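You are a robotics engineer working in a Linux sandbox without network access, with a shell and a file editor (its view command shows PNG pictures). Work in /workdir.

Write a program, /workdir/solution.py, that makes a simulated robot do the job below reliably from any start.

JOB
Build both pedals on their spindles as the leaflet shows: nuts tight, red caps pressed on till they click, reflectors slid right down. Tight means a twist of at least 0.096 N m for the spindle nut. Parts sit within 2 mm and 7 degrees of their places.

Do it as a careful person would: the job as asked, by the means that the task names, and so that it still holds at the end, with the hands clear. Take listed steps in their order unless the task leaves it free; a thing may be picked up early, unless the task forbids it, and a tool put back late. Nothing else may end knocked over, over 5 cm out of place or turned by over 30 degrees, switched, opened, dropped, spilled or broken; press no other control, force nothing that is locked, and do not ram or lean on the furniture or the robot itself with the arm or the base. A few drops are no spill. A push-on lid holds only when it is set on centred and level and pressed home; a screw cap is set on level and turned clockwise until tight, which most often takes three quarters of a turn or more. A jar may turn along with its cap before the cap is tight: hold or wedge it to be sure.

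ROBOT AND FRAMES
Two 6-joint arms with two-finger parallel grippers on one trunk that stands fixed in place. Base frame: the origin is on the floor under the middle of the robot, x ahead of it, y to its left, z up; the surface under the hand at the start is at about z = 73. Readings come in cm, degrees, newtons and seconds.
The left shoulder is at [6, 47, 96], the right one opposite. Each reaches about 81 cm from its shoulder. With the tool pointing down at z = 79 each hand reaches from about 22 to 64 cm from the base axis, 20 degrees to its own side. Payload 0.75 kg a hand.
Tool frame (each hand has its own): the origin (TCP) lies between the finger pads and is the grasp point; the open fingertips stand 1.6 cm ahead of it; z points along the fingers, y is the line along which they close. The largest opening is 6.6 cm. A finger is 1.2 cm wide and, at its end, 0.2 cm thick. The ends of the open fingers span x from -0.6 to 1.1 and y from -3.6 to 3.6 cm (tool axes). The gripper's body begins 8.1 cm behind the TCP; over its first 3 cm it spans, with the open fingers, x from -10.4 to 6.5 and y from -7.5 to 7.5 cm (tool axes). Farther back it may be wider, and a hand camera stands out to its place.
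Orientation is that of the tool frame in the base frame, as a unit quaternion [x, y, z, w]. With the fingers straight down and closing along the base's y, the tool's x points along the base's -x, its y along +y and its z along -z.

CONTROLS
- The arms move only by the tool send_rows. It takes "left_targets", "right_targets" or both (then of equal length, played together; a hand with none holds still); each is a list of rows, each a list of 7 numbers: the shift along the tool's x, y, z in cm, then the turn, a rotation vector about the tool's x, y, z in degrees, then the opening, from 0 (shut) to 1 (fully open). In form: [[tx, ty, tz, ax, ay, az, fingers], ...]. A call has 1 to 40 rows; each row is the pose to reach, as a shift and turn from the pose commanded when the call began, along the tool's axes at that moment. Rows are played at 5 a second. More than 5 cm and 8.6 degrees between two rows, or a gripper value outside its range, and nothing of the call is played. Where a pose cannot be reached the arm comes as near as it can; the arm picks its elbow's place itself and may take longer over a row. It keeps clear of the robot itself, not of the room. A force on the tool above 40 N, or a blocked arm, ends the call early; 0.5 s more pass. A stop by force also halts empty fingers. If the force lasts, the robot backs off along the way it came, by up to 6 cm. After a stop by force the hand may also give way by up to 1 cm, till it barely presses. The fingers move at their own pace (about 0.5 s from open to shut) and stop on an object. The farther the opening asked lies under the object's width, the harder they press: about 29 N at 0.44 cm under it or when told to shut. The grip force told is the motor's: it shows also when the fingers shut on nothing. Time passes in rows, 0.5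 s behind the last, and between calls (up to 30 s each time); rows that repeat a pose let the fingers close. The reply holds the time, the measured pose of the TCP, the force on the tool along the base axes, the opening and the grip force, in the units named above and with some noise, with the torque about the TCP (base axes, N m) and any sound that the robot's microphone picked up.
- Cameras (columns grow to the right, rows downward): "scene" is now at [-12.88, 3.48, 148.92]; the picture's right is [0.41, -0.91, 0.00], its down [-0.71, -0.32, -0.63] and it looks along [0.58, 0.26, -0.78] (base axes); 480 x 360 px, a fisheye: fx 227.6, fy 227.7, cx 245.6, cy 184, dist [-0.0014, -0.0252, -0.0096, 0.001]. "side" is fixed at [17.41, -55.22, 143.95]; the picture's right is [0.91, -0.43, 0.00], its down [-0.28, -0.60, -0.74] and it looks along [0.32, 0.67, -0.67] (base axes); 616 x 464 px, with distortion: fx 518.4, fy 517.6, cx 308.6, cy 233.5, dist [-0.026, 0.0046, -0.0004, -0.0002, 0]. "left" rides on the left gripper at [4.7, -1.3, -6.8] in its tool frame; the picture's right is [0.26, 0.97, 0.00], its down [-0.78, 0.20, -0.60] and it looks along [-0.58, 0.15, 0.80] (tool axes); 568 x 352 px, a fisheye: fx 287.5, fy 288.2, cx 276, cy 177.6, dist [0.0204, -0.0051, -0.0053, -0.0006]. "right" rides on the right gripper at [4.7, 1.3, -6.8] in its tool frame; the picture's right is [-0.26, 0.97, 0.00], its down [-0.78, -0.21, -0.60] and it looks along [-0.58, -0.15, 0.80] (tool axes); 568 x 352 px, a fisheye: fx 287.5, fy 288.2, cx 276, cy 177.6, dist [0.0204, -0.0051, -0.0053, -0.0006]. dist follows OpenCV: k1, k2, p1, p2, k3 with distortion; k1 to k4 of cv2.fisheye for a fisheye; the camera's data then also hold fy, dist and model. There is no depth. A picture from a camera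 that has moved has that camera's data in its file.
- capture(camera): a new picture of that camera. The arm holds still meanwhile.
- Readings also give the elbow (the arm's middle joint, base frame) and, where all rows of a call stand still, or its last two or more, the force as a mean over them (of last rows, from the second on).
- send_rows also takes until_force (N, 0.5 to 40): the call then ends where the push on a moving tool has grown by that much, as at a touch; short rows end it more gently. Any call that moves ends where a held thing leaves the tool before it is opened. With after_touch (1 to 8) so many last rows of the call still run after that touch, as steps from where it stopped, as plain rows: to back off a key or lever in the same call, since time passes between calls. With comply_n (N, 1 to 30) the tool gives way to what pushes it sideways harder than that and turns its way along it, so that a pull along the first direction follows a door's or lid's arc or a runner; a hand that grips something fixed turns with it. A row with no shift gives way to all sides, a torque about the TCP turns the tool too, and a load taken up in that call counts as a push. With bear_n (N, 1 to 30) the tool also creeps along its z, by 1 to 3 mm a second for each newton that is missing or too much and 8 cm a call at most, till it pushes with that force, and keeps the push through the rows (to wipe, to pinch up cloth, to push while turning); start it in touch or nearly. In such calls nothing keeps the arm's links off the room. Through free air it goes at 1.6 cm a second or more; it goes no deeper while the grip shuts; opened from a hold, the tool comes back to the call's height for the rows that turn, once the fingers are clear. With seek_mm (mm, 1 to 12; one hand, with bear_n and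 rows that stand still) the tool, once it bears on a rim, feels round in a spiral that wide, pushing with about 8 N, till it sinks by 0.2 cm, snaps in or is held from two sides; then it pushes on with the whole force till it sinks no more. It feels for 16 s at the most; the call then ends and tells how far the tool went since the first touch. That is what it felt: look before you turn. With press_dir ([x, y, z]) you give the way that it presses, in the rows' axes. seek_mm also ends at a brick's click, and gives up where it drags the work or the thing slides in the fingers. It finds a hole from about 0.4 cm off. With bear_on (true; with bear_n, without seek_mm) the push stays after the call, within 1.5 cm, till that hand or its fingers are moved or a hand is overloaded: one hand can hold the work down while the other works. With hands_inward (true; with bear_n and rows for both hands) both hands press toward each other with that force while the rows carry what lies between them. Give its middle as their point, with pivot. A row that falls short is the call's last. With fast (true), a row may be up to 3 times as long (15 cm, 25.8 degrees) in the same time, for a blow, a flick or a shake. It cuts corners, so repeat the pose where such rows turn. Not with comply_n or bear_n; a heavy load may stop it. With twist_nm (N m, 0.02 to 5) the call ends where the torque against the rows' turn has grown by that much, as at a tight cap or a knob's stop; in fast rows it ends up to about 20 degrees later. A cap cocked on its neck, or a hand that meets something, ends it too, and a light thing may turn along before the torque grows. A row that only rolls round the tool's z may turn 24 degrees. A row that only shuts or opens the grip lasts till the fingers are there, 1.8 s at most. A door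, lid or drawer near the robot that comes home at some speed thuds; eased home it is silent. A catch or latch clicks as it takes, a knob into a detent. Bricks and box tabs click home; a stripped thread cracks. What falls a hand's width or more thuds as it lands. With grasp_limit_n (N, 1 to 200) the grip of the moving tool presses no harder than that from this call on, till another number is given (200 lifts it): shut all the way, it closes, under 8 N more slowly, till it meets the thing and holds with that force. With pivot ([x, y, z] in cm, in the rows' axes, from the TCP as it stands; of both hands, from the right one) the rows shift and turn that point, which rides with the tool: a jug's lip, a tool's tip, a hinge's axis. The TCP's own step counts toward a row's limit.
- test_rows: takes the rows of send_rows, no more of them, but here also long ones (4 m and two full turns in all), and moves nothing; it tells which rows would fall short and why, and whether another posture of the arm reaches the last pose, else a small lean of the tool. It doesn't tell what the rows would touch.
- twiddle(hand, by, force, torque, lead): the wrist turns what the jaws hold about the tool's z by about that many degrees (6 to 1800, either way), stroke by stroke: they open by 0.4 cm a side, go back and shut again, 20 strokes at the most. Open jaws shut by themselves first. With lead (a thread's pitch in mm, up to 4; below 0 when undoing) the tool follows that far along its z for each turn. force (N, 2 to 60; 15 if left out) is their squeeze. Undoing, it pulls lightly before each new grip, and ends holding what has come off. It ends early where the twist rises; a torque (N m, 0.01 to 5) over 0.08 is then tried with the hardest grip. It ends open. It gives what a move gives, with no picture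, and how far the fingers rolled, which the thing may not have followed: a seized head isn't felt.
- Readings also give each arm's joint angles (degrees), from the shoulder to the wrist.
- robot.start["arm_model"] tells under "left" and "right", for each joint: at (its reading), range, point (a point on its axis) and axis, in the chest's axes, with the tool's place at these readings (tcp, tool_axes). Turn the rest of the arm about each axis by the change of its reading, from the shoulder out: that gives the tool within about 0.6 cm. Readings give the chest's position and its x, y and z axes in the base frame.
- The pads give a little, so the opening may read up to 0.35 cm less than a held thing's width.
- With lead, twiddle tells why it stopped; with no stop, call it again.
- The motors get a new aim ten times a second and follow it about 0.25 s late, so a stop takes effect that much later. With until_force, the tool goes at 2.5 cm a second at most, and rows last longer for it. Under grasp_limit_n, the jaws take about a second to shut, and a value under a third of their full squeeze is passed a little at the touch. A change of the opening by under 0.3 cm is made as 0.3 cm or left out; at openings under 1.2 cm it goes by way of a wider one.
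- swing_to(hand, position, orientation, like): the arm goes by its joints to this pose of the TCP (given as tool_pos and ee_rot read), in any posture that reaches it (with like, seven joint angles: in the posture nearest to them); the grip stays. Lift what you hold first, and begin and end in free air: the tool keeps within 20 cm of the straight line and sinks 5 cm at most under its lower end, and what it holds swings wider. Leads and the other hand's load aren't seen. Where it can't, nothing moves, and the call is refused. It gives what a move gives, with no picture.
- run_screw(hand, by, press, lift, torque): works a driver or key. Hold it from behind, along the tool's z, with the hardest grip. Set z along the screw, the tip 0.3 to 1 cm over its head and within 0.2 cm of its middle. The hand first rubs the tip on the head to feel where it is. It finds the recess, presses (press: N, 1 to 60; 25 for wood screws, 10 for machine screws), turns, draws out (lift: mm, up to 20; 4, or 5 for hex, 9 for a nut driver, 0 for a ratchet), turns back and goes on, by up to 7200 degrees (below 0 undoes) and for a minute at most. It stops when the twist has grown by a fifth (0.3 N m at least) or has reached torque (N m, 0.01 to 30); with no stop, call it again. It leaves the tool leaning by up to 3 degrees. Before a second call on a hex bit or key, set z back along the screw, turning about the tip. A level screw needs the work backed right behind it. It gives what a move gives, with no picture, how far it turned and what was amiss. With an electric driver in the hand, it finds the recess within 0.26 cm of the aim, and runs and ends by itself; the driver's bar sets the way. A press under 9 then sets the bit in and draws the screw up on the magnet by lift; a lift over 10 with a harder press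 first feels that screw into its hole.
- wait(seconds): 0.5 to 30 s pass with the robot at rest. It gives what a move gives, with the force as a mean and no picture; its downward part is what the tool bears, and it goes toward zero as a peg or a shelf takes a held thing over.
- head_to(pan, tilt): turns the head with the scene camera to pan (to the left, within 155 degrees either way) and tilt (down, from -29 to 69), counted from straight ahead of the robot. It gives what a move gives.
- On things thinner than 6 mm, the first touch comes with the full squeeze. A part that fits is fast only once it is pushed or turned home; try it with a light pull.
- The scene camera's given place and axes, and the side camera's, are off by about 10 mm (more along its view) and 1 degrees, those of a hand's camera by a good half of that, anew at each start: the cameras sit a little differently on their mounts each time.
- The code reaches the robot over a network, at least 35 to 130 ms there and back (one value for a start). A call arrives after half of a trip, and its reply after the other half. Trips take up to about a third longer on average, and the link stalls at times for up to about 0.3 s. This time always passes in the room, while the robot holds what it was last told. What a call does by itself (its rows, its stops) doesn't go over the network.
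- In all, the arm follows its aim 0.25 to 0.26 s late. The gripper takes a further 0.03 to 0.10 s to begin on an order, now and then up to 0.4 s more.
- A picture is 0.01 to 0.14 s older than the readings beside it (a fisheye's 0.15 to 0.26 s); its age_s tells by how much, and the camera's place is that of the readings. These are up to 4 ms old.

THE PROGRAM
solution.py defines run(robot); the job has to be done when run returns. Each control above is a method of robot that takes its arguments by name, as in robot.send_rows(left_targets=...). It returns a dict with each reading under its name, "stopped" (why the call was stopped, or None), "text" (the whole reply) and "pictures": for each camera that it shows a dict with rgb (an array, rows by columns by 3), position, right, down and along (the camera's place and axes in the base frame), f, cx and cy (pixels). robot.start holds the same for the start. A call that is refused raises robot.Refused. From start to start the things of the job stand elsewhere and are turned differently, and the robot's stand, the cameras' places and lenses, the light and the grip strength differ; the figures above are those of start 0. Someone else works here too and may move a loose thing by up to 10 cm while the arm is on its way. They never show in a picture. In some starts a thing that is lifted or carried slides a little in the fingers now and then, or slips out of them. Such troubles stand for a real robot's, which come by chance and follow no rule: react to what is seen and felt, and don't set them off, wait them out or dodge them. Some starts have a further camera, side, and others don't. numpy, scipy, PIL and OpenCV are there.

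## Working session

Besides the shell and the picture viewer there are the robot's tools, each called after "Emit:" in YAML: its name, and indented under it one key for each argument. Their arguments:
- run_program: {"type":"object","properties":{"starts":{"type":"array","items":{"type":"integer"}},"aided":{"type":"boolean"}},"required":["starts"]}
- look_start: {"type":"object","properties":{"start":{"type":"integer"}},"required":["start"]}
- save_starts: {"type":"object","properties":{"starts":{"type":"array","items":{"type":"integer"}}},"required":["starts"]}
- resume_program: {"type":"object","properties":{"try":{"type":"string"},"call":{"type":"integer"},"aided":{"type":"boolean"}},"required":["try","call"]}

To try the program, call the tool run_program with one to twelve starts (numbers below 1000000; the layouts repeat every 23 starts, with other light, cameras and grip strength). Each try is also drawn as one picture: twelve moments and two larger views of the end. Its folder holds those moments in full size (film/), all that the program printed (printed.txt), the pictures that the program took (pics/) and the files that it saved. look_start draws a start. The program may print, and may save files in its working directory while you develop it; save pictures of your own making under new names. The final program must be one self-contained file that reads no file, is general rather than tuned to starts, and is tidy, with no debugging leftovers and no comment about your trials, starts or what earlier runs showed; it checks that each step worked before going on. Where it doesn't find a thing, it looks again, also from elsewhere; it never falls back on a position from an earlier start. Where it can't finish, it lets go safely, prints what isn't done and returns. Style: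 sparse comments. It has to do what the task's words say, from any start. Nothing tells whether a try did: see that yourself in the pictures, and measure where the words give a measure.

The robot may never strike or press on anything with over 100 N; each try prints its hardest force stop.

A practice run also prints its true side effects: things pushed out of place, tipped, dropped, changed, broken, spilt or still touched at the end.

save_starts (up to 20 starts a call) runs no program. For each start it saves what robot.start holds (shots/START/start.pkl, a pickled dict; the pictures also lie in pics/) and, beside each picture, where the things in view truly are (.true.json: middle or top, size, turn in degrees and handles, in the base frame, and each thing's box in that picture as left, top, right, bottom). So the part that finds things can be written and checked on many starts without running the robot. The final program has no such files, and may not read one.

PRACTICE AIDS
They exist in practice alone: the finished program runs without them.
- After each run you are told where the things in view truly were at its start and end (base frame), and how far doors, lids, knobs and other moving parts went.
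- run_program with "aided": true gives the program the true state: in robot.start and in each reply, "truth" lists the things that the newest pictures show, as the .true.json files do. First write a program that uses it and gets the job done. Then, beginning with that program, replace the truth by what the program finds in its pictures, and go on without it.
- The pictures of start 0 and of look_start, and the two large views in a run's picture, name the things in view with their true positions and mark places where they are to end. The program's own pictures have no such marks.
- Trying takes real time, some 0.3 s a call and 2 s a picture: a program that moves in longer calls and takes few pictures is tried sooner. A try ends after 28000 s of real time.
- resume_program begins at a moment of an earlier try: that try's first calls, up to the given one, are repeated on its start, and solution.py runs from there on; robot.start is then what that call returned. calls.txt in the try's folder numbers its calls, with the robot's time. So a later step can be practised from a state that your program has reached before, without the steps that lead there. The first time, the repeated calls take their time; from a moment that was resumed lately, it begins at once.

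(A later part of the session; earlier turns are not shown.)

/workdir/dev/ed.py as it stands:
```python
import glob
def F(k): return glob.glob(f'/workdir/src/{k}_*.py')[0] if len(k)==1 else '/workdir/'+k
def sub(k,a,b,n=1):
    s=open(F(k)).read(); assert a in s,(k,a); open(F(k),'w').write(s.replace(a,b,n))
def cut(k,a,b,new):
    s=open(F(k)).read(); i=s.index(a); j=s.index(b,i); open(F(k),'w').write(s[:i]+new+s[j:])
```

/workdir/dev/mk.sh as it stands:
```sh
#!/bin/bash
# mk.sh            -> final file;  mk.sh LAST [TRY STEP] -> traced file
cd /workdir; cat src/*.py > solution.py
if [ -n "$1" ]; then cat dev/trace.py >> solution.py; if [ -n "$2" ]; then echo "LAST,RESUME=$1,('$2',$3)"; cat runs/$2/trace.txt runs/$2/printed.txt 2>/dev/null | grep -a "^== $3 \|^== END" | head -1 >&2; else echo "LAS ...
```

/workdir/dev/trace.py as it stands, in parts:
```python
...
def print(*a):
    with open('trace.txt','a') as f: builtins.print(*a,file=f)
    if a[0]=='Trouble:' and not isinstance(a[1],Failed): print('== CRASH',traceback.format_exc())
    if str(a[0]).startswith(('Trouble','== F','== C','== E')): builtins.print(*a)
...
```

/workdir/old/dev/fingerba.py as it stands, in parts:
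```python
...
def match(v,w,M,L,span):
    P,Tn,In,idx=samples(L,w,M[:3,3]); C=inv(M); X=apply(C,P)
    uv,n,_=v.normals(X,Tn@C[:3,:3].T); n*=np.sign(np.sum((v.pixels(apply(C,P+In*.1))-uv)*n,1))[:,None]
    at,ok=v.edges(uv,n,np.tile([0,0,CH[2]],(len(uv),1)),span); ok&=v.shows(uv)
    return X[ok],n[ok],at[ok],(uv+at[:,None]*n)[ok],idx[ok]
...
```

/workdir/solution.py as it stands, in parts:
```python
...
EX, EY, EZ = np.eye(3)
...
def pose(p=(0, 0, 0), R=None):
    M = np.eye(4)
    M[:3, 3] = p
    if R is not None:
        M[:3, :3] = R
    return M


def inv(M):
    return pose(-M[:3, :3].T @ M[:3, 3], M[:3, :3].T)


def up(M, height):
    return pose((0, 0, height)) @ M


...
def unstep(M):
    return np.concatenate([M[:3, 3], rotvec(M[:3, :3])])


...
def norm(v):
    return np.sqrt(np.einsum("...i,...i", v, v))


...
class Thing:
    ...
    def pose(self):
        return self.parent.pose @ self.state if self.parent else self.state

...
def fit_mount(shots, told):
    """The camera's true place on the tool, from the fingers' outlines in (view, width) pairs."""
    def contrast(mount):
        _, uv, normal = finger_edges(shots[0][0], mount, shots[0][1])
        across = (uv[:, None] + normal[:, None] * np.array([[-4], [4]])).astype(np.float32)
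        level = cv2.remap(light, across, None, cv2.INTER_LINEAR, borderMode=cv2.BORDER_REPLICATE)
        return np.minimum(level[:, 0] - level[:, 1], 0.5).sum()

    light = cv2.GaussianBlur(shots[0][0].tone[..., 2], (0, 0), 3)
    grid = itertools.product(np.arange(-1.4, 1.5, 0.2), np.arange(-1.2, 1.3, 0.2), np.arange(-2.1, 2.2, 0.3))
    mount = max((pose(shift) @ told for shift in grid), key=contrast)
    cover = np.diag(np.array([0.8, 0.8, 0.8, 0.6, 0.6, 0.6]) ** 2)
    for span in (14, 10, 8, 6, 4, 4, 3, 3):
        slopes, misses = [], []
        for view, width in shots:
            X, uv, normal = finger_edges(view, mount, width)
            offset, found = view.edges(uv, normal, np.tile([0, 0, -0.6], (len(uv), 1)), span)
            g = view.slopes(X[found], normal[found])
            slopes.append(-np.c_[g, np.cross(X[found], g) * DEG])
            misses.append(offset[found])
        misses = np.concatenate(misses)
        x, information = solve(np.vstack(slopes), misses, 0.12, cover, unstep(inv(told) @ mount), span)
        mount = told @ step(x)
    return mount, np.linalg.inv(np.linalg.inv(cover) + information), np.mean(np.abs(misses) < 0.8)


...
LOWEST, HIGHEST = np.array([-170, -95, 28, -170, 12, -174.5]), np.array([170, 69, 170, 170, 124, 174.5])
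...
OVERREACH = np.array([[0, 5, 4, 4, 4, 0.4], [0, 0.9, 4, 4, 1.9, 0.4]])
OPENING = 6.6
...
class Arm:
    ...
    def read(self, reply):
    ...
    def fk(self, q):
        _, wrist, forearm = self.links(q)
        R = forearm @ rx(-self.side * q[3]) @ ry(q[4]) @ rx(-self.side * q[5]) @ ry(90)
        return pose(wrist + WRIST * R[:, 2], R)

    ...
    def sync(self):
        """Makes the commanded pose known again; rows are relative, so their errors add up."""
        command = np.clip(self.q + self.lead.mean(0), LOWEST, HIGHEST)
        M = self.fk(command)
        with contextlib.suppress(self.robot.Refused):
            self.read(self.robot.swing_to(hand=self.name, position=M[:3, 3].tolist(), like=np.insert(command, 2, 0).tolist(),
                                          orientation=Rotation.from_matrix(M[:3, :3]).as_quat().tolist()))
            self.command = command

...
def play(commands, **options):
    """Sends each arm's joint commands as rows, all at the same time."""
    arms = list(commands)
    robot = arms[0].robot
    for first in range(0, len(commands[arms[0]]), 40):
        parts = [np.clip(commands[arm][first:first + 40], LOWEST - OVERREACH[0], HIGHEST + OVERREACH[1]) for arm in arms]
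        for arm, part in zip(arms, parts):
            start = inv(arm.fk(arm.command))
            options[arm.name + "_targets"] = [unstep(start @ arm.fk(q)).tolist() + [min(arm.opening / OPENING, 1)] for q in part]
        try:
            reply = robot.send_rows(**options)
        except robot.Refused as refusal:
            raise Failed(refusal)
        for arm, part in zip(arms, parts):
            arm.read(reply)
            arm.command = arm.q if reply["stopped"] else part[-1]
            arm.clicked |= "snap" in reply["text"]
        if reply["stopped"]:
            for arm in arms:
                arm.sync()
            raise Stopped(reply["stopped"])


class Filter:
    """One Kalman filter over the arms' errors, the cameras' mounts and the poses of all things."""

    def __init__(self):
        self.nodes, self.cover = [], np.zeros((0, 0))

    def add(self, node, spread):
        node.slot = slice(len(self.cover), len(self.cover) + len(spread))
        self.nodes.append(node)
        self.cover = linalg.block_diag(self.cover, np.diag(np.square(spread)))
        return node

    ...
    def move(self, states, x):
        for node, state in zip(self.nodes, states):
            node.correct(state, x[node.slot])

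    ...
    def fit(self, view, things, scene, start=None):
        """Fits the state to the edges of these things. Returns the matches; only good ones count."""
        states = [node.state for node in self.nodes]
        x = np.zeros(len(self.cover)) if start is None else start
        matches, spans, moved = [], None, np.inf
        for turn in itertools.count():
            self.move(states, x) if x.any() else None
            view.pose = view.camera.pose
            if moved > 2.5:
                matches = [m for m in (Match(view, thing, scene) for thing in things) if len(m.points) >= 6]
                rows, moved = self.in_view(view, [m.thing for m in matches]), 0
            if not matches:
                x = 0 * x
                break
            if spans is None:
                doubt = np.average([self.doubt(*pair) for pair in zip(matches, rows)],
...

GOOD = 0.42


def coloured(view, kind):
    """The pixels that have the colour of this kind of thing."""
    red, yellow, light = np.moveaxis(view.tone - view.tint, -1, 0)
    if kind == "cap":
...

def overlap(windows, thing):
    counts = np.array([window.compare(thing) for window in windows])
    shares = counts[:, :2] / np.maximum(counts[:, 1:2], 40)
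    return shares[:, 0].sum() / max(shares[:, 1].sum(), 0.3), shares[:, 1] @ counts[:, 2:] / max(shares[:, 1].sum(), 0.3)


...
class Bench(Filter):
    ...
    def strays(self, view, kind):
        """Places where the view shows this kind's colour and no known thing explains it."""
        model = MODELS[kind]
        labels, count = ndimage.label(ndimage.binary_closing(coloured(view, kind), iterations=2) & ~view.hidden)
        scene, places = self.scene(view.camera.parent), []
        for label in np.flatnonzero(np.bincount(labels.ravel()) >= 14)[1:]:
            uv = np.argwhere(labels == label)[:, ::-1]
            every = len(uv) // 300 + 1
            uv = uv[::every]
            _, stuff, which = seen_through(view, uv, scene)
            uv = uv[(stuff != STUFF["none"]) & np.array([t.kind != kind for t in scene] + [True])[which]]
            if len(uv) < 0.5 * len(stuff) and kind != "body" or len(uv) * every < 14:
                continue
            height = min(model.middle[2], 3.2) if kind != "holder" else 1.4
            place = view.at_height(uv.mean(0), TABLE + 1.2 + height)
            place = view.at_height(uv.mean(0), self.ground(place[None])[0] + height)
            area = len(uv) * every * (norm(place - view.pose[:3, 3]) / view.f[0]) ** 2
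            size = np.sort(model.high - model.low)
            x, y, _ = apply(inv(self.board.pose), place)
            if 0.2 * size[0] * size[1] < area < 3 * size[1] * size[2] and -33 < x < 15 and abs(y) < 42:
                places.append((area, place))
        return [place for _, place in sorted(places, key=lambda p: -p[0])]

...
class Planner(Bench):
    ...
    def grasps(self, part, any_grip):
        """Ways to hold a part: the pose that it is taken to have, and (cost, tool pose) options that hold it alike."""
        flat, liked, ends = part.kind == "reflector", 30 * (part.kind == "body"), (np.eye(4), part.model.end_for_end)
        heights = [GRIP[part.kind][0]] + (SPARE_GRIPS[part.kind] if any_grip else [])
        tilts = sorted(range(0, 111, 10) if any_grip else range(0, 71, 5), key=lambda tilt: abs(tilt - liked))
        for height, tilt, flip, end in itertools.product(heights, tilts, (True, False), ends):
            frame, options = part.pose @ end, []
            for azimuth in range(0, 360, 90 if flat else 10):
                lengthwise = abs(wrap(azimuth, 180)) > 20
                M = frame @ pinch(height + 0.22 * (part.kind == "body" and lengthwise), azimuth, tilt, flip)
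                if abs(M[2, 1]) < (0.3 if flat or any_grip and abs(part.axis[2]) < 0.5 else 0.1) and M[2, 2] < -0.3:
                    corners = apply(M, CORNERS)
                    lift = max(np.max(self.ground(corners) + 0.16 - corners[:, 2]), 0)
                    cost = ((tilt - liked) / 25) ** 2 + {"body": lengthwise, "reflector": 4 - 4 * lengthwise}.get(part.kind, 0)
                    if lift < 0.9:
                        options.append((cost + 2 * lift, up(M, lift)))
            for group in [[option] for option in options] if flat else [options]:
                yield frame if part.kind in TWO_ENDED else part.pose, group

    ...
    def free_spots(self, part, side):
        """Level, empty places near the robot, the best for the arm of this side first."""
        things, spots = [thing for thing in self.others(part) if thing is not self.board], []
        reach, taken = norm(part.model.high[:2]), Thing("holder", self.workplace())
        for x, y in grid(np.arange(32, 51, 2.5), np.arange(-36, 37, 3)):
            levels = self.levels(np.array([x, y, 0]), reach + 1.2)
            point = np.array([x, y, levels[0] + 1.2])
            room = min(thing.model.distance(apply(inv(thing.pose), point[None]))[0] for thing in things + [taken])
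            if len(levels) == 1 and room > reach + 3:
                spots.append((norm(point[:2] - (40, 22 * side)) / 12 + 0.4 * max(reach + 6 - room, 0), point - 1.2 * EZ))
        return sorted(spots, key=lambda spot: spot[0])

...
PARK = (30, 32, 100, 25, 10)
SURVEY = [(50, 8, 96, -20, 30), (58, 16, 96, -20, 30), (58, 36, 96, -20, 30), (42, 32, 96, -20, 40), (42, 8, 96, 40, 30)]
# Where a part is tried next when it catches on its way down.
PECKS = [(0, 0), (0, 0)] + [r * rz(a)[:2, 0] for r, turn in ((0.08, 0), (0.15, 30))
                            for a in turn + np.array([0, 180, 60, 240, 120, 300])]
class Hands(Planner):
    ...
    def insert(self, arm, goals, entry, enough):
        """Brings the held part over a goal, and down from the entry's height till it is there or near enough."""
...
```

```bash
cd /workdir; cat src/l_job.py
```

```text
SEATED = (0.04, 0.04, 0.03, 0.4, 0.4, 2)
TIGHT = 0.15  # N m as read: the 0.096 that is asked, the wrist's friction and a margin


class Job(Hands):
    """The steps of the leaflet. A seat is named by its kind, its side and, for a reflector, its slot."""

    def __init__(self, robot):
        super().__init__(robot)
        self.mounted, self.home = {}, None

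    def arm_of(self, side):
        return self.arms[side < 0]

    def find_board(self):
        for arm in self.arms:
            arm.sync()
            arm.follow([arm.joints(station(arm, *PARK))])
        for pan, tilt in ((0, 45), (0, 35), (15, 55), (-15, 55)):
            self.robot.head_to(pan=pan, tilt=tilt)
            M = board_pose(View(self.robot.capture(camera="scene")["pictures"]["scene"]))
            if M is not None:
                break
        else:
            raise Failed("the board is nowhere to be seen")
        self.board = self.new("board", None, M, (1.5, 1.5, 0.001, 0.001, 0.001, 2))
        self.surroundings = Thing("surroundings", np.eye(4), self.board)
        self.holder = self.new("holder", self.board, np.eye(4), (0.06, 0.06, 0.001, 0.001, 0.001, 0.3))
        for kind, side in itertools.product(STANDS, (1, -1)):
            for x, y, z in STANDS[kind]:
                self.new(kind, self.board, pose((x, side * y, z), rz(90)), (0.03, 0.03, 0.02, 0.3, 0.3, 1))
        for kind, side in itertools.product(("body", "cap", "nut"), (1, -1)):
            self.lose(self.new(kind, self.board, pose((-8, side * 16, 0)), np.zeros(6)))

    def take_stock(self):
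        views = []
        for arm in self.arms:
            for place in SURVEY:
                self.travel(self.use(arm), station(arm, *place))
                if self.calibrate(arm):
                    break
            views += self.survey(arm)
            if not arm.locked:
                raise Failed(f"the {arm.name} camera does not make out the board")
        self.recover(views)
        while self.lost:
            self.search(self.lost[0])

    def together(self, poses, lift):
        """Moves both hands through these lists of poses, a row for each, and lets each bear this weight."""
        commands = {}
        for arm in self.arms:
            path, load = [arm.joints(M, 0) for M in poses[arm]], arm.strain(lift * EZ, apply(arm.pose, FINGERTIP))
            if any(q is None for q in path):
                raise Failed("the holder is out of reach")
            commands[arm] = [arm.leading(q, last)[0] + load for q, last in zip(path, [arm.q] + path)]
        play(commands)

    def holder_way(self, end):
        x = unstep(inv(self.holder.pose) @ end) * [1, 1, 0, 0, 0, 1]
        return [self.holder.pose @ step(x * share) for share in np.linspace(0, 1, int(norm(x[:3]) / 0.55) + 3)]

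    def lean(self, M, near, far):
        """A tilt that goes from near to far as the holder goes from the workplace to its home."""
        return np.interp(apply(inv(self.board.pose), M[:3, 3])[0], (-DRAW, 0), (near, far))

    def hauling(self, arm, way):
        """Tool poses that keep hold of a spindle's collar along the holder's way."""
        collar = pose((0, arm.side * SPINDLE_Y, 0), rz(-60 * arm.side))
        return [M @ collar @ pose((0.8, 0, 0)) @ pinch(1.8, 0, self.lean(M, 24, 38), True) for M in way]

    def in_the_way(self):
        """A loose part that the holder or the hands would meet, or None."""
        way = self.holder_way(self.workplace())
        hands = [M for arm in self.arms for M in self.hauling(arm, way)]
        hands += [up(self.hauling(arm, way)[0], rise) for arm in self.arms for rise in (2, 4, 6)]
        for part in self.loose():
            if part.kind not in STANDS:
                gaps = [self.holder.model.distance(apply(inv(M) @ part.pose, part.model.points)).min() for M in way]
                if min(gaps) < min(1.5, gaps[0] - 0.2) or min(hand_room(M, 3.2, [part]) for M in hands) < 0.4:
                    return part

    def draw_holder_near(self):
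        for _ in range(8):
            while self.lost:
                self.search(self.lost[0])
            part = self.in_the_way()
            if not part:
                break
            self.examine(part)
            self.restage(part, np.sign(part.at[1]))
        else:
            raise Failed("the holder's way cannot be cleared")
        if not self.home:
            self.home = self.add(Thing("home", self.holder.state, self.board), np.zeros(6))
            self.hand_over(self.home, None)
        self.take_holder(lambda arm: self.hauling(arm, [self.holder.pose])[0], 3.2)
        if self.lost or self.in_the_way():
            raise Failed("something has been put in the holder's way")
        for arm in self.arms:
            arm.jaws(0, grasp_limit_n=200)
            if not 1.5 < arm.width < 2.3:
                raise Failed("the grip on a spindle is not right")
        self.move_holder(self.workplace(), self.hauling, 5)
        for arm in self.arms:
            arm.jaws(3.2)
        self.leave_holder()
        if norm(self.holder.at - self.workplace()[:3, 3]) > 2.5:
            raise Failed("the holder has not come along")

    def take_holder(self, goal, opening):
        while self.holder in self.lost:
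            self.search(self.holder)
        for arm in self.arms:
            arm.opening = opening
            self.travel(arm, goal(arm) @ pose((0, 0, -3.5)))
            self.confirm(arm, self.holder)
            arm.slide(goal(arm) @ pose((0, 0, -1.4)))
            self.look(arm)
            arm.slide(goal(arm), 0.5)
            if arm.settle(goal(arm), FINGERTIP, 0.15, tries=5) > 0.5:
                raise Failed("the fingers do not get down to the holder")
            arm.rest()

    def move_holder(self, end, grips, lift=0):
        """Slides the holder with both hands. The board may creep along; what lies on the table does not."""
        way, start = self.holder_way(end), self.arms[0].pose
        for part in self.loose() + self.lost:
            if self.ground(part.middle[None])[0] == TABLE:
                self.hand_over(part, None)
        try:
            self.together({arm: grips(arm, way) for arm in self.arms}, lift)
        finally:
            reached = min(way, key=lambda M: abs(norm(M[:3, 3] - way[0][:3, 3]) - norm((self.arms[0].pose - start)[:3, 3])))
            self.loosen(self.board, (0.6, 0.3, 0, 0, 0, 0.5))
            self.place(self.holder, self.board, inv(self.board.pose) @ reached, (0.7, 0.4, 0.001, 0.001, 0.001, 1.5))

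    def leave_holder(self):
        for arm in self.arms:
            arm.slide(arm.pose @ pose((0, 0, -4)))
            self.look(arm)
        for arm in self.arms:
            self.park(arm)
            self.views(arm, [station(arm, 46, 6, 94, -20, 20)])

    def shoving(self, arm, way):
        """Tool poses that keep a front corner of the holder between the open fingers."""
        corner = pose(PLATE.half * [-1, arm.side, 0], rz(-60 * arm.side)) @ pose((0.2, 0.625 * arm.side, 0))
        return [M @ corner @ pinch(0.5, 0, self.lean(M, 20, 27), True) for M in way]

    def push_holder_back(self):
        if not self.home or norm(self.holder.at - self.home.at) < 2:
            return
        self.take_holder(lambda arm: self.shoving(arm, [self.holder.pose @ pose((-1.2, arm.side, 0))])[0], 2.5)
        for arm in self.arms:
            arm.slide(self.shoving(arm, [self.holder.pose])[0], 0.4)
        beyond = np.zeros(6)
        for _ in range(4):
            self.move_holder(self.home.pose @ step(beyond), self.shoving)
            for arm in self.arms:
                self.look(arm)
            short = unstep(inv(self.holder.pose) @ self.home.pose) * [1, 1, 0, 0, 0, 1]
            if short[0] < 0.15:
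                break
            beyond += 0.8 * short
        self.leave_holder()
        if norm(self.holder.at - self.home.at) > 2:
            raise Failed("the holder is not back in its place")

    def seat(self, kind, side, slot):
        """The parent that a part sits on in the end, and its pose there."""
        if kind == "reflector":
            body = self.mounted["body", side, 0]
            outward = np.sign(body.state[1, 0]) * side
            return body, pose((slot * outward * SLOT_X, 0, SEAT[kind] - SEAT["body"]))
        return self.holder, pose((0, side * SPINDLE_Y, SEAT[kind]))

    def mount(self, kind, side, slot):
        """Puts a part on, as far down as it goes without force."""
        parent, state = self.seat(kind, side, slot)
        seat = parent.pose @ state
        parts = self.loose(kind) + [part for part in self.lost if part.kind == kind]
        part = max(parts, key=lambda part: side * part.at[1] + 100 * (norm((part.at - seat[:3, 3])[:2]) < 7))
        entry, let_go, enough = ENTRY[kind]
        if part in self.lost:
            self.search(part)
        off = inv(seat) @ part.pose
        if norm(off[:2, 3]) < 0.2 and angle(off[:3, 2], EZ) < 10 and -0.5 < off[2, 3] < let_go - SEAT[kind] + 0.3:
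            self.place(part, parent, state @ pose(off[2, 3] * EZ, rz(heading(off[:, 0]))), (0.04, 0.04, 0.2, 1, 1, 3))
            self.mounted[kind, side, slot] = part
            return
        turns = (0, 180) if kind == "reflector" else range(0, 360, 10)
        goals = [(0, Thing(kind, up(state, let_go - SEAT[kind]) @ pose(R=rz(turn)), parent)) for turn in turns]
        arm = self.fetch(part, side, goals, entry - let_go + 1)
        goal = self.insert(arm, goals, entry - let_go, enough)
        falls = let_go - SEAT[kind] if kind == "reflector" else 0
        self.release(arm, parent, up(goal.state, -falls), SEATED)
        self.mounted[kind, side, slot] = part
        self.loosen(part, (0, 0, 0.3, 1, 1, 3), part.pose)
        self.inspect(arm, part)

    def inspect(self, arm, part):
        """Looks at a mounted part and returns the height of its foot over the board."""
        view = self.look(arm)
        if part is list(self.mounted.values())[-1] and not self.agrees(view, part):
            self.mounted.popitem()
            self.put(part, part.pose, AT_REST)
            self.lose(part)
            raise Failed(f"a {part.kind} does not sit right")
        return self.foot(part)

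    def foot(self, part):
        return part.at[2] - self.board.at[2]

    def from_above(self, arm, part, azimuths, offset=np.eye(4)):
        """The pose of the upright tool over a mounted part, as a function of its fingertips' height."""
        x, y, _ = apply(inv(self.holder.pose), part.at) if part.kind == "reflector" else (0, SPINDLE_Y * arm.side, 0)

        def goal(azimuth, tilt, height):
            return self.holder.pose @ pose((x, y, height), aim(azimuth, tilt, False)) @ pose(-1.6 * EZ) @ offset

        def awkward(turn):
            q = arm.joints(goal(*turn, TIP + 2), 0)
            return np.inf if q is None else abs(q[5]) + 50 * turn[1]

        tilts = (0, 10, 20) if part.kind == "reflector" else (0,)
        return functools.partial(goal, *min(itertools.product(azimuths, tilts), key=awkward))

    def approach(self, arm, goal, part, height, opening):
        self.use(arm).opening = opening
        self.travel(arm, goal(max(height, TIP) + 1.5))
        self.inspect(arm, part)
        arm.slide(goal(height + 0.4))
        self.inspect(arm, part)
        arm.settle(goal(height), FINGERTIP)

    def roll(self, arm, to, pace, **options):
        """Turns the last joint alone to this reading, by so many degrees a row."""
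        steps = np.linspace(arm.command[5], to, int(abs(to - arm.command[5]) / pace) + 2)[1:]
        play({arm: [np.r_[arm.command[:5], value] for value in steps]}, **options)

    def tip_height(self, arm):
        return apply(arm.pose, FINGERTIP)[2] - self.board.at[2]

    def askew(self, body):
        return wrap(90 - heading(body.state[:, 0]), 180)

    def line_up(self, arm, body):
        """Turns a body on its spindle till it lies along the holder."""
        for _ in range(5):
            turn = self.askew(body)
            if abs(turn) < 2:
                return
            goal = self.from_above(arm, body, (90 - turn / 2, 270 - turn / 2), pose(R=rz(turn / 2)))
            self.approach(arm, goal, body, SEAT["body"] + 5.5, 4)
            arm.jaws(0, grasp_limit_n=15)
            start = arm.q[5]
            self.roll(arm, np.clip(arm.command[5] + arm.side * turn, -170, 170), 6)
            body.state = body.state @ pose(R=rz(arm.side * (arm.q[5] - start)))
            self.loosen(body, (0.02, 0.02, 0.1, 0.3, 0.3, 2 + 0.05 * abs(turn)))
            arm.jaws(4)
            arm.slide(up(arm.pose, 4))
            self.inspect(arm, body)
        raise Failed("a body does not line up")

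    def press(self, arm, part, opening, strongest):
        """Pushes a part down with both fingertips, ever harder, till it is home."""
        length, seat = part.model.high[2], SEAT[part.kind]
        goal = self.from_above(arm, part, range(0, 360, 15), pose(-FINGERTIP * EX))
        self.approach(arm, goal, part, self.foot(part) + length + 0.3, opening)
        force, height, arm.clicked = 0, self.tip_height(arm), False
        try:
            while force <= strongest and not arm.clicked and height > seat + length - 0.4:
                arm.nudge(goal(height - 0.15), FINGERTIP, arm.strain(-force * EZ, apply(arm.pose, FINGERTIP)))
                before, height = height, self.tip_height(arm)
                if height > before - 0.04:
                    if height < seat + length + 0.08 and force >= 8 and part.kind != "cap":
                        break
                    force += 4
        except Stopped:
            height = min(height, self.tip_height(arm))
        arm.slide(goal(max(height, TIP) + 2))
        sunk = up(part.state, max(height - length, seat) - self.foot(part))
        self.place(part, part.parent, pose(sunk[:3, 3], rz(heading(sunk[:, 0]))), SEATED)
        self.loosen(part, (0, 0, 0.1, 0, 0, 0))
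        if max(height - length, self.inspect(arm, part)) > seat + 0.2 and not arm.clicked:
            raise Failed(f"a {part.kind} does not go home")

    def grip_nut(self, arm, nut):
        """Closes the jaws on a nut's upper half, with the wrist rolled as it is."""
        azimuth = heading(-(inv(self.holder.pose) @ arm.pose)[:, 0])
        arm.settle(self.from_above(arm, nut, [azimuth])(self.foot(nut) + 0.4), 1.6 * EZ, 0.1, tries=5)
        arm.jaws(0, grasp_limit_n=200)
        if abs(arm.width - 1.66) > 0.2:
            raise Failed("the grip on a nut is not right")

    def screw(self, arm, nut, body):
        """Runs a nut down, stroke by stroke, and tightens it."""
        clockwise = -arm.side
        self.line_up(arm, body)
        self.approach(arm, self.from_above(arm, nut, range(0, 360, 15)), nut, self.foot(nut) + 0.4, 2.9)
        tight, slips = False, 0
        for stroke in range(13):
            self.roll(arm, -168 * clockwise, 22)
            if stroke % 3 == 2:
                arm.sync()
                self.inspect(arm, nut)
            self.grip_nut(arm, nut)
            start, twist = arm.q[5], self.stroke(arm, clockwise)
            tight, slips = twist >= TIGHT - 0.01 * min(slips, 2), slips + (twist > 0.11)
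            nut.state = up(nut.state, -min(abs(arm.q[5] - start) / 3600, self.foot(nut) - SEAT["nut"]))
            self.loosen(nut, (0, 0, 0.05, 0, 0, 0))
            arm.jaws(2.9)
            if tight:
                break
        self.roll(arm, 0, 22)
        self.loosen(nut, (0, 0, 0.15, 0, 0, 0))
        self.loosen(body, (0, 0, 0, 0, 0, 3))
        if self.inspect(arm, nut) > SEAT["nut"] + 0.25 or not tight:
            raise Failed("a nut does not come tight")
        if abs(self.askew(body)) > 4:
            self.grip_nut(arm, nut)
            self.roll(arm, -120 * clockwise, 5)
            raise Failed("a body has turned with its nut, which is now eased again")
        arm.slide(up(arm.pose, 2.5))

    def stroke(self, arm, clockwise):
        """Turns the held nut on, slowly where it resists. Returns the highest twist that the grip kept up."""
        best, twists = 0, []
        while clockwise * arm.q[5] < 160 and arm.width > 1.3 and max(twists, default=0) < 0.11:
            try:
                self.roll(arm, 168 * clockwise, 10, twist_nm=0.09)
            except Stopped:
                twists = [0.08] * 5
                while clockwise * arm.q[5] < 168 and max(twists[-2:]) > 0.07 and len(twists) < 19 and best < TIGHT:
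                    self.roll(arm, arm.q[5] + 4 * clockwise, 1.5)
                    twists.append(arm.twist)
                    best = max(best, arm.twist - 0.05, np.mean(twists[-6:]))
        return best

    def build(self, kind, side, slot=0):
        if (kind, side, slot) not in self.mounted:
            self.mount(kind, side, slot)
        arm, part = self.arm_of(side), self.mounted[kind, side, slot]
        if kind == "body":
            self.line_up(arm, part)
        elif kind == "bearing":
            self.press(arm, part, 1.2, 30)
        elif kind == "nut":
            self.screw(arm, part, self.mounted["body", side, 0])
        elif kind == "cap":
            self.press(arm, part, 0.8, 30)
        elif self.foot(part) > SEAT[kind] + 0.15:
            self.press(arm, part, 0.3, 12)
        if self.foot(part) > SEAT[kind] + 0.35:
            raise Failed(f"a {kind} stands too high")

    def attempt(self, action, *arguments):
        """Does a step; after trouble it makes all safe and tries again. Returns whether it is done."""
        for _ in range(7):
            try:
                action(*arguments)
                return True
            except (Failed, ArithmeticError, LookupError, ValueError) as trouble:
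                print("Trouble:", trouble)
                self.make_safe()
        return False

    def steps(self):
        steps = [("finding the board", self.find_board), ("finding the parts", self.take_stock),
                 ("drawing the holder near", self.draw_holder_near)]
        for kind, arm in itertools.product(("body", "bearing", "nut", "cap"), self.arms):
            steps.append((f"the {arm.name} {kind}", self.build, kind, arm.side))
        for arm, (name, slot) in itertools.product(self.arms, (("inner", -1), ("outer", 1))):
            steps.append((f"the {arm.name} {name} reflector", self.build, "reflector", arm.side, slot))
        return steps

    def withdraw(self):
        for arm in self.arms:
            self.park(arm)


# Heights of a part's foot where it meets the work and where it is let go, and how near to that it has to come.
ENTRY = {"body": (TIP, 2.6, 0.8), "bearing": (TIP, 10.6, 0.06), "nut": (TIP, 10.4, 0.22), "cap": (TIP, 9.4, 0.3),
         "reflector": (8.7, 5.6, 1.5)}


def run(robot):
    job = Job(robot)
    steps = job.steps()
    while steps and job.attempt(*steps[0][1:]):
        steps.pop(0)
    undone = [step[0] for step in steps]
    if not job.attempt(job.push_holder_back):
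        undone.append("pushing the holder back")
    if job.board:
        job.attempt(job.withdraw)
    print("Not done: " + ", ".join(undone) if undone else "Both pedals are built.")
```

```bash
cd /workdir; cp -r src old/src_052; cd dev; python - <<'E'
from ed import *
sub('f','''        M = self.fk(command)
        with contextlib.suppress(self.robot.Refused):
            self.read(self.robot.swing_to(hand=self.name, position=M[:3, 3].tolist(), like=np.insert(command, 2, 0).tolist(),
                                          orientation=Rotation.from_matrix(M[:3, :3]).as_quat().tolist()))
''','''        M = self.fk(command)
        turn, posture = Rotation.from_matrix(M[:3, :3]).as_quat().tolist(), np.insert(command, 2, 0).tolist()
        with contextlib.suppress(self.robot.Refused):
            self.read(self.robot.swing_to(hand=self.name, position=M[:3, 3].tolist(), orientation=turn, like=posture))
''')
sub('f','''    robot = arms[0].robot
    for first in range(0, len(commands[arms[0]]), 40):
        parts = [np.clip(commands[arm][first:first + 40], LOWEST - OVERREACH[0], HIGHEST + OVERREACH[1]) for arm in arms]
        for arm, part in zip(arms, parts):
            start = inv(arm.fk(arm.command))
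            options[arm.name + "_targets"] = [unstep(start @ arm.fk(q)).tolist() + [min(arm.opening / OPENING, 1)] for q in part]
''','''    robot, limits = arms[0].robot, (LOWEST - OVERREACH[0], HIGHEST + OVERREACH[1])
    for first in range(0, len(commands[arms[0]]), 40):
        parts = [np.clip(commands[arm][first:first + 40], *limits) for arm in arms]
        for arm, part in zip(arms, parts):
            start, fingers = inv(arm.fk(arm.command)), min(arm.opening / OPENING, 1)
            options[arm.name + "_targets"] = [unstep(start @ arm.fk(q)).tolist() + [fingers] for q in part]
''')
sub('h','''    return shares[:, 0].sum() / max(shares[:, 1].sum(), 0.3), shares[:, 1] @ counts[:, 2:] / max(shares[:, 1].sum(), 0.3)
''','''    total = max(shares[:, 1].sum(), 0.3)
    return shares[:, 0].sum() / total, shares[:, 1] @ counts[:, 2:] / total
''')
sub('h','''def overlap(windows, thing):
''','''def overlap(windows, thing):
    """How well a thing's silhouette covers its colour in these windows, and the shift that would better it."""
''')
sub('j','''                    cost = ((tilt - liked) / 25) ** 2 + {"body": lengthwise, "reflector": 4 - 4 * lengthwise}.get(part.kind, 0)
                    if lift < 0.9:
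                        options.append((cost + 2 * lift, up(M, lift)))
''','''                    crossed = {"body": lengthwise, "reflector": 4 - 4 * lengthwise}.get(part.kind, 0)
                    if lift < 0.9:
                        options.append((((tilt - liked) / 25) ** 2 + crossed + 2 * lift, up(M, lift)))
''')
sub('j','''                spots.append((norm(point[:2] - (40, 22 * side)) / 12 + 0.4 * max(reach + 6 - room, 0), point - 1.2 * EZ))
''','''                cost = norm(point[:2] - (40, 22 * side)) / 12 + 0.4 * max(reach + 6 - room, 0)
                spots.append((cost, point - 1.2 * EZ))
''')
sub('k','''SURVEY = [(50, 8, 96, -20, 30), (58, 16, 96, -20, 30), (58, 36, 96, -20, 30), (42, 32, 96, -20, 40), (42, 8, 96, 40, 30)]
''','''SURVEY = [(50, 8, 96, -20, 30), (58, 16, 96, -20, 30), (58, 36, 96, -20, 30), (42, 32, 96, -20, 40),
          (42, 8, 96, 40, 30)]
''')
sub('l','''            reached = min(way, key=lambda M: abs(norm(M[:3, 3] - way[0][:3, 3]) - norm((self.arms[0].pose - start)[:3, 3])))
''','''            gone = norm((self.arms[0].pose - start)[:3, 3])
            reached = min(way, key=lambda M: abs(norm((M - way[0])[:3, 3]) - gone))
''')
sub('g','''            self.move(states, x) if x.any() else None
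''','''            if x.any():
                self.move(states, x)
''')
sub('g','''class Filter:
''','''GOOD = 0.42  # share of a thing's edges that have to agree


class Filter:
''')
sub('g','''

GOOD = 0.42


''','''

''')
sub('d','''    grid = itertools.product(np.arange(-1.4, 1.5, 0.2), np.arange(-1.2, 1.3, 0.2), np.arange(-2.1, 2.2, 0.3))
    mount = max((pose(shift) @ told for shift in grid), key=contrast)
''','''    shifts = itertools.product(np.arange(-1.4, 1.5, 0.2), np.arange(-1.2, 1.3, 0.2), np.arange(-2.1, 2.2, 0.3))
    mount = max((pose(shift) @ told for shift in shifts), key=contrast)
''')
sub('i','''        labels, count = ndimage.label(ndimage.binary_closing''','''        labels, _ = ndimage.label(ndimage.binary_closing''')
E
cd ..; dev/mk.sh; awk 'length>120{print FILENAME": "FNR": "length}' solution.py; python - <<'E'
import ast,re
s=open('/workdir/solution.py').read()
t=ast.parse(s)
names=set()
for n in ast.walk(t):
    if isinstance(n,(ast.FunctionDef,ast.ClassDef)): names.add(n.name)
for n in t.body:
    if isinstance(n,ast.Assign):
        for x in ast.walk(n.targets[0]):
            if isinstance(x,ast.Name): names.add(x.id)
    if isinstance(n,(ast.Import,ast.ImportFrom)):
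        for a in n.names: names.add(a.asname or a.name)
for n in sorted(names):
    c=len(re.findall(r'\b'+n+r'\b',s))
    if c<2: print('unused',n)
# unused locals & attrs
for f in ast.walk(t):
    if isinstance(f,ast.FunctionDef):
        st={x.id for x in ast.walk(f) if isinstance(x,ast.Name) and isinstance(x.ctx,ast.Store)}|{a.arg for a in f.args.args}
        ld={x.id for x in ast.walk(f) if isinstance(x,ast.Name) and isinstance(x.ctx,ast.Load)}
        u=st-ld-{'_','self'}
        if u: print(f.name,u)
st={x.attr for x in ast.walk(t) if isinstance(x,ast.Attribute) and isinstance(x.ctx,ast.Store)}
ld={x.attr for x in ast.walk(t) if isinstance(x,ast.Attribute) and isinstance(x.ctx,ast.Load)}
print(st-ld)
print([m.start() for m in re.finditer(r'\n\n\n\n',s)])
L=s.split('\n')
for i,l in enumerate(L):
    if re.match(r'(def|class|@)',l) and not L[i-1].startswith('@') and (L[i-1].strip() or L[i-2].strip()): print('blank',i+1,l)
E
cat /tmp/e6.txt
```

```text
unused run
set()
[]
0 board [-1.7 -0.9 -0.   0.   0.   0. ] 5.8s lost []
2 board [-0.1  1.  -0.   0.   0.  -0.4] 5.4s lost []
     cap [ 0.   -0.04 -0.04] tilt 26 28 yaw -179
4 board [-0.1 -0.1 -0.   0.   0.   0. ] 5.8s lost []
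     nut [ 0.04 -0.03 -0.01] tilt 89 90 yaw 178
5 board [-1.4 -0.3 -0.   0.   0.  -0.7] 5.2s lost []
7 board [-1.3  0.7 -0.   0.   0.  -0.8] 5.9s lost []
9 board [-1.7  0.9 -0.   0.   0.   0.5] 4.4s lost []
12 board [ 2.   0.4 -0.   0.   0.   0.5] 4.4s lost []
     nut [-0.01  0.01 -0.  ] tilt 88 90 yaw 4
14 board [-1.2  2.1 -0.   0.   0.   0.3] 4.9s lost []
17 board [-2.9 -0.7 -0.   0.   0.   0. ] 5.3s lost []
18 board [-3.3 -1.9 -0.   0.   0.  -1.1] 5.3s lost []
20 board [-1.6  0.9 -0.   0.   0.   1.1] 5.2s lost []
     nut [0.06 0.05 0.16] tilt 65 50 yaw 3
22 board [-1.6  1.1 -0.   0.   0.   0.5] 4.3s lost []
     nut [-0.07  0.01  0.05] tilt 47 51 yaw 171
```

Emit:
run_program:
  starts: [100,101,102,103,104,105]

```text
start 100: the program ran to its end; ended at 1890 s after 1321 calls; force stops 0; side effects: none; picture: runs/053_start100/film.png
truly, at the start (base frame, cm): pedal body middle [61.5, 26.7, 77.7], turned 25.0 degrees; pedal bearing middle [55.5, 21.0, 75.3], turned -90.0 degrees; amber reflector middle [54.5, 29.0, 77.0], turned -90.0 degrees; amber reflector middle [54.5, 34.5, 77.0], turned -90.0 degrees; pedal body middle [68.5, -5.0, 77.7], turned 93.0 degrees; pedal bearing middle [55.5, -12.0, 75.3], turned -90.0 degrees; amber reflector middle [54.5, -20.0, 77.0], turned -90.0 degrees; amber reflector middle [54.5, -25.5, 77.0], turned -90.0 degrees; spindle nut middle [38.5, 11.7, 73.4], turned 135.0 degrees; dust cap middle [44.3, 26.9, 75.3], turned -109.0 degrees; spindle nut middle [47.7, -10.9, 74.6], turned -77.0 degrees; dust cap middle [39.4, -15.1, 74.1], turned 102.0 degrees; blue nipple driver middle [36.2, 54.0, 79.6], turned -90.0 degrees; driver holder middle [36.0, 54.0, 75.3], turned -90.0 degrees; pedal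 parts board middle [56.5, 4.5, 74.7], turned -90.0 degrees; pedal holder middle [58.5, 4.5, 79.6], turned -90.0 degrees
truly, at the end (base frame, cm): pedal body middle [58.6, 10.7, 80.3], turned -90.0 degrees; pedal bearing middle [58.6, 10.7, 83.7], turned -111.0 degrees; amber reflector middle [58.5, 14.6, 80.3], turned -90.0 degrees; amber reflector middle [58.5, 6.8, 80.3], turned -90.0 degrees; pedal body middle [58.5, -1.7, 80.3], turned 89.0 degrees; pedal bearing middle [58.5, -1.7, 83.7], turned -114.0 degrees; amber reflector middle [58.4, -5.6, 80.3], turned -91.0 degrees; amber reflector middle [58.5, 2.2, 80.3], turned -91.0 degrees; spindle nut middle [58.6, 10.7, 84.4], turned -169.0 degrees; dust cap middle [58.6, 10.7, 84.3], turned 92.0 degrees; spindle nut middle [58.5, -1.7, 84.4], turned -54.0 degrees; dust cap middle [58.5, -1.7, 84.3], turned -69.0 degrees; blue nipple driver middle [36.2, 54.0, 79.6], turned -90.0 degrees; driver holder middle [36.0, 54.0, 75.3], turned -90.0 degrees; plug rack middle [23.5, 58.0, 74.1], turned -90.0 degrees
Trouble: a nut does not lie as it seemed to
Both pedals are built.

start 101: the program ran to its end; ended at 2083 s after 1334 calls; force stops 0; side effects: none; picture: runs/053_start101/film.png
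truly, at the start (base frame, cm): pedal body middle [66.8, 21.1, 77.7], turned 147.0 degrees; pedal bearing middle [55.5, 21.0, 75.3], turned -90.0 degrees; amber reflector middle [54.5, 29.0, 77.0], turned -90.0 degrees; amber reflector middle [54.5, 34.5, 77.0], turned -90.0 degrees; pedal body middle [64.3, -12.4, 77.7], turned -108.0 degrees; pedal bearing middle [55.5, -12.0, 75.3], turned -90.0 degrees; amber reflector middle [54.5, -20.0, 77.0], turned -90.0 degrees; amber reflector middle [54.5, -25.5, 77.0], turned -90.0 degrees; spindle nut middle [43.1, 20.3, 74.6], turned -76.0 degrees; dust cap middle [49.8, 29.4, 75.3], turned 134.0 degrees; spindle nut middle [39.5, -15.5, 73.4], turned 114.0 degrees; dust cap middle [43.7, -18.3, 75.3], turned -90.0 degrees; pedal parts board middle [56.5, 4.5, 74.7], turned -90.0 degrees; pedal holder middle [58.5, 4.5, 79.6], turned -90.0 degrees; blue nipple driver middle [36.2, 54.0, 79.6], turned -90.0 degrees; driver holder middle [36.0, 54.0, 75.3], turned -90.0 degrees
truly, at the end (base frame, cm): pedal body middle [58.2, 10.6, 80.3], turned 91.0 degrees; pedal bearing middle [58.3, 10.6, 83.7], turned -106.0 degrees; amber reflector middle [58.1, 14.4, 80.3], turned -89.0 degrees; amber reflector middle [58.3, 6.6, 80.3], turned -89.0 degrees; pedal body middle [58.5, -1.8, 80.3], turned -89.0 degrees; pedal bearing middle [58.5, -1.8, 83.7], turned 105.0 degrees; amber reflector middle [58.5, -5.7, 80.3], turned -89.0 degrees; amber reflector middle [58.4, 2.1, 80.3], turned -89.0 degrees; spindle nut middle [58.3, 10.5, 84.4], turned 130.0 degrees; dust cap middle [58.2, 10.6, 84.3], turned -52.0 degrees; dust cap middle [58.5, -1.8, 84.3], turned 112.0 degrees; blue nipple driver middle [36.2, 54.0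, 79.6], turned -90.0 degrees; rim plug middle [25.3, 52.6, 75.2], turned -90.0 degrees; rim plug middle [21.7, 52.6, 75.2], turned -90.0 degrees; driver holder middle [36.0, 54.0, 75.3], turned -90.0 degrees; rim plug middle [25.3, 56.2, 75.2], turned -90.0 degrees
Trouble: a bearing does not sit right
Both pedals are built.

start 102: the program ran to its end; ended at 1915 s after 1284 calls; force stops 0; side effects: none; picture: runs/053_start102/film.png
truly, at the start (base frame, cm): pedal body middle [62.3, 16.3, 77.7], turned -142.0 degrees; pedal bearing middle [55.5, 11.0, 75.3], turned -90.0 degrees; amber reflector middle [54.5, 19.0, 77.0], turned -90.0 degrees; amber reflector middle [54.5, 24.5, 77.0], turned -90.0 degrees; pedal body middle [68.3, -27.9, 77.7], turned -69.0 degrees; pedal bearing middle [55.5, -22.0, 75.3], turned -90.0 degrees; amber reflector middle [54.5, -30.0, 77.0], turned -90.0 degrees; amber reflector middle [54.5, -35.5, 77.0], turned -90.0 degrees; spindle nut middle [47.3, 3.6, 74.6], turned -27.0 degrees; dust cap middle [50.4, 19.8, 75.3], turned -35.0 degrees; spindle nut middle [41.3, -20.8, 74.6], turned 24.0 degrees; dust cap middle [46.5, -30.0, 75.3], turned -90.0 degrees; blue nipple driver middle [36.2, 44.0, 79.6], turned -90.0 degrees; pedal parts board middle [56.5, -5.5, 74.7], turned -90.0 degrees; pedal holder middle [58.5, -5.5, 79.6], turned -90.0 degrees; driver holder middle [36.0, 44.0, 75.3], turned -90.0 degrees
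truly, at the end (base frame, cm): pedal body middle [58.5, 0.9, 80.3], turned 89.0 degrees; pedal bearing middle [58.5, 0.9, 83.7], turned -101.0 degrees; amber reflector middle [58.5, 4.7, 80.3], turned -91.0 degrees; amber reflector middle [58.4, -3.0, 80.3], turned -91.0 degrees; pedal body middle [58.3, -11.5, 80.3], turned 88.0 degrees; pedal bearing middle [58.3, -11.5, 83.7], turned -62.0 degrees; amber reflector middle [58.1, -15.4, 80.3], turned -92.0 degrees; amber reflector middle [58.4, -7.6, 80.3], turned -92.0 degrees; dust cap middle [58.5, 0.9, 84.3], turned -47.0 degrees; spindle nut middle [58.3, -11.5, 84.4], turned -104.0 degrees; dust cap middle [58.3, -11.5, 84.3], turned 141.0 degrees; blue nipple driver middle [36.2, 44.0, 79.6], turned -90.0 degrees; driver holder middle [36.0, 44.0, 75.3], turned -90.0 degrees; plug rack middle [23.5, 48.0, 74.1], turned -90.0 degrees; front wheel middle [35.5, 69.5, 93.0], turned -90.0 degrees
Both pedals are built.

start 103: the program ran to its end; ended at 1891 s after 1283 calls; force stops 0; side effects: none; picture: runs/053_start103/film.png
truly, at the start (base frame, cm): pedal body middle [64.0, 19.9, 77.7], turned 22.0 degrees; pedal bearing middle [55.5, 21.0, 75.3], turned -90.0 degrees; amber reflector middle [54.5, 29.0, 77.0], turned -90.0 degrees; amber reflector middle [54.5, 34.5, 77.0], turned -90.0 degrees; pedal body middle [67.8, -9.7, 77.7], turned 165.0 degrees; pedal bearing middle [55.5, -12.0, 75.3], turned -90.0 degrees; amber reflector middle [54.5, -20.0, 77.0], turned -90.0 degrees; amber reflector middle [54.5, -25.5, 77.0], turned -90.0 degrees; spindle nut middle [35.0, 15.2, 73.4], turned 33.0 degrees; dust cap middle [48.8, 24.8, 75.3], turned 12.0 degrees;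 spindle nut middle [34.6, -11.1, 73.4], turned 33.0 degrees; dust cap middle [42.8, -19.3, 75.3], turned 28.0 degrees; blue nipple driver middle [36.2, 54.0, 79.6], turned -90.0 degrees; driver holder middle [36.0, 54.0, 75.3], turned -90.0 degrees; rim plug middle [25.3, 52.6, 75.2], turned -90.0 degrees; rim plug middle [25.3, 56.2, 75.2], turned -90.0 degrees
truly, at the end (base frame, cm): pedal body middle [58.5, 10.6, 80.3], turned -91.0 degrees; pedal bearing middle [58.5, 10.6, 83.7], turned -67.0 degrees; amber reflector middle [58.5, 14.5, 80.3], turned -91.0 degrees; amber reflector middle [58.5, 6.7, 80.3], turned -91.0 degrees; pedal body middle [58.6, -1.8, 80.3], turned 91.0 degrees; pedal bearing middle [58.6, -1.8, 83.7], turned -86.0 degrees; amber reflector middle [58.6, -5.7, 80.3], turned -89.0 degrees; amber reflector middle [58.4, 2.1, 80.3], turned -89.0 degrees; spindle nut middle [58.5, 10.6, 84.4], turned -104.0 degrees; dust cap middle [58.5, 10.6, 84.3], turned 174.0 degrees; spindle nut middle [58.5, -1.8, 84.4], turned -175.0 degrees; dust cap middle [58.6, -1.8, 84.3], turned 176.0 degrees; blue nipple driver middle [36.2, 54.0, 79.6], turned -90.0 degrees; rim plug middle [25.3, 52.6, 75.2], turned -90.0 degrees; rim plug middle [21.7, 52.6, 75.2], turned -90.0 degrees; driver holder middle [36.0, 54.0, 75.3], turned -90.0 degrees
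Both pedals are built.

start 104: the program ran to its end; ended at 2037 s after 1367 calls; force stops 0; side effects: none; picture: runs/053_start104/film.png
truly, at the start (base frame, cm): pedal body middle [63.3, 21.0, 77.7], turned -63.0 degrees; pedal bearing middle [55.5, 21.0, 75.3], turned -90.0 degrees; amber reflector middle [54.5, 29.0, 77.0], turned -90.0 degrees; amber reflector middle [54.5, 34.5, 77.0], turned -90.0 degrees; pedal body middle [59.4, -15.8, 77.7], turned 92.0 degrees; pedal bearing middle [55.5, -12.0, 75.3], turned -90.0 degrees; amber reflector middle [54.5, -20.0, 77.0], turned -90.0 degrees; amber reflector middle [54.5, -25.5, 77.0], turned -90.0 degrees; spindle nut middle [39.7, 19.1, 73.9], turned 92.0 degrees; dust cap middle [49.2, 29.9, 75.3], turned 29.0 degrees; spindle nut middle [49.7, -12.5, 74.6], turned -63.0 degrees; dust cap middle [41.3, -15.2, 75.3], turned -23.0 degrees; pedal parts board middle [56.5, 4.5, 74.7], turned -90.0 degrees; pedal holder middle [58.5, 4.5, 79.6], turned -90.0 degrees; blue nipple driver middle [36.2, 54.0, 79.6], turned -90.0 degrees; rim plug middle [25.3, 52.6, 75.2], turned -90.0 degrees
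truly, at the end (base frame, cm): pedal body middle [58.5, 10.6, 80.3], turned -91.0 degrees; pedal bearing middle [58.5, 10.6, 83.7], turned -111.0 degrees; amber reflector middle [58.5, 14.5, 80.3], turned -91.0 degrees; amber reflector middle [58.4, 6.6, 80.3], turned -91.0 degrees; pedal body middle [58.5, -1.9, 80.3], turned 90.0 degrees; pedal bearing middle [58.5, -1.9, 83.7], turned -86.0 degrees; amber reflector middle [58.5, -5.7, 80.3], turned -90.0 degrees; amber reflector middle [58.5, 2.1, 80.3], turned -90.0 degrees; spindle nut middle [58.5, 10.6, 84.4], turned -162.0 degrees; dust cap middle [58.5, 10.6, 84.3], turned 1.0 degrees; dust cap middle [58.5, -1.9, 84.3], turned -161.0 degrees; blue nipple driver middle [36.2, 54.0, 79.6], turned -90.0 degrees; driver holder middle [36.0, 54.0, 75.3], turned -90.0 degrees; plug rack middle [23.5, 58.0, 74.1], turned -90.0 degrees
Trouble: stopped in row 3 (left hand): the held thing left the tool; the commanded pose is now the measured one
Trouble: stopped in row 3 (left hand): the held thing left the tool; the commanded pose is now the measured one
Both pedals are built.

start 105: the program ran to its end; ended at 1851 s after 1241 calls; force stops 0; side effects: none; picture: runs/053_start105/film.png
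truly, at the start (base frame, cm): pedal body middle [68.7, 17.7, 77.7], turned -122.0 degrees; pedal bearing middle [55.5, 21.0, 75.3], turned -90.0 degrees; amber reflector middle [54.5, 29.0, 77.0], turned -90.0 degrees; amber reflector middle [54.5, 34.5, 77.0], turned -90.0 degrees; pedal body middle [68.3, -15.1, 77.7], turned -52.0 degrees; pedal bearing middle [55.5, -12.0, 75.3], turned -90.0 degrees; amber reflector middle [54.5, -20.0, 77.0], turned -90.0 degrees; amber reflector middle [54.5, -25.5, 77.0], turned -90.0 degrees; spindle nut middle [37.1, 22.2, 73.4], turned -29.0 degrees; dust cap middle [49.0, 26.4, 75.3], turned -30.0 degrees; spindle nut middle [44.4, -15.3, 74.6], turned 150.0 degrees; dust cap middle [37.6, -17.6, 74.1], turned 125.0 degrees; blue nipple driver middle [36.2, 54.0, 79.6], turned -90.0 degrees; driver holder middle [36.0, 54.0, 75.3], turned -90.0 degrees; pedal parts board middle [56.5, 4.5, 74.7], turned -90.0 degrees; pedal holder middle [58.5, 4.5, 79.6], turned -90.0 degrees
truly, at the end (base frame, cm): pedal body middle [58.3, 10.6, 80.3], turned 91.0 degrees; pedal bearing middle [58.3, 10.6, 83.7], turned -112.0 degrees; amber reflector middle [58.2, 14.5, 80.3], turned -89.0 degrees; amber reflector middle [58.3, 6.7, 80.3], turned -89.0 degrees; pedal body middle [58.4, -1.8, 80.3], turned -89.0 degrees; pedal bearing middle [58.4, -1.8, 83.7], turned -87.0 degrees; amber reflector middle [58.4, -5.7, 80.3], turned -89.0 degrees; amber reflector middle [58.4, 2.1, 80.3], turned -89.0 degrees; spindle nut middle [58.3, 10.6, 84.4], turned 174.0 degrees; dust cap middle [58.3, 10.6, 84.3], turned 131.0 degrees; spindle nut middle [58.4, -1.8, 84.4], turned -146.0 degrees; dust cap middle [58.4, -1.8, 84.3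], turned -15.0 degrees; blue nipple driver middle [36.2, 54.0, 79.6], turned -90.0 degrees; rim plug middle [25.3, 52.6, 75.2], turned -90.0 degrees; rim plug middle [21.7, 52.6, 75.2], turned -90.0 degrees; driver holder middle [36.0, 54.0, 75.3], turned -90.0 degrees
Both pedals are built.
```

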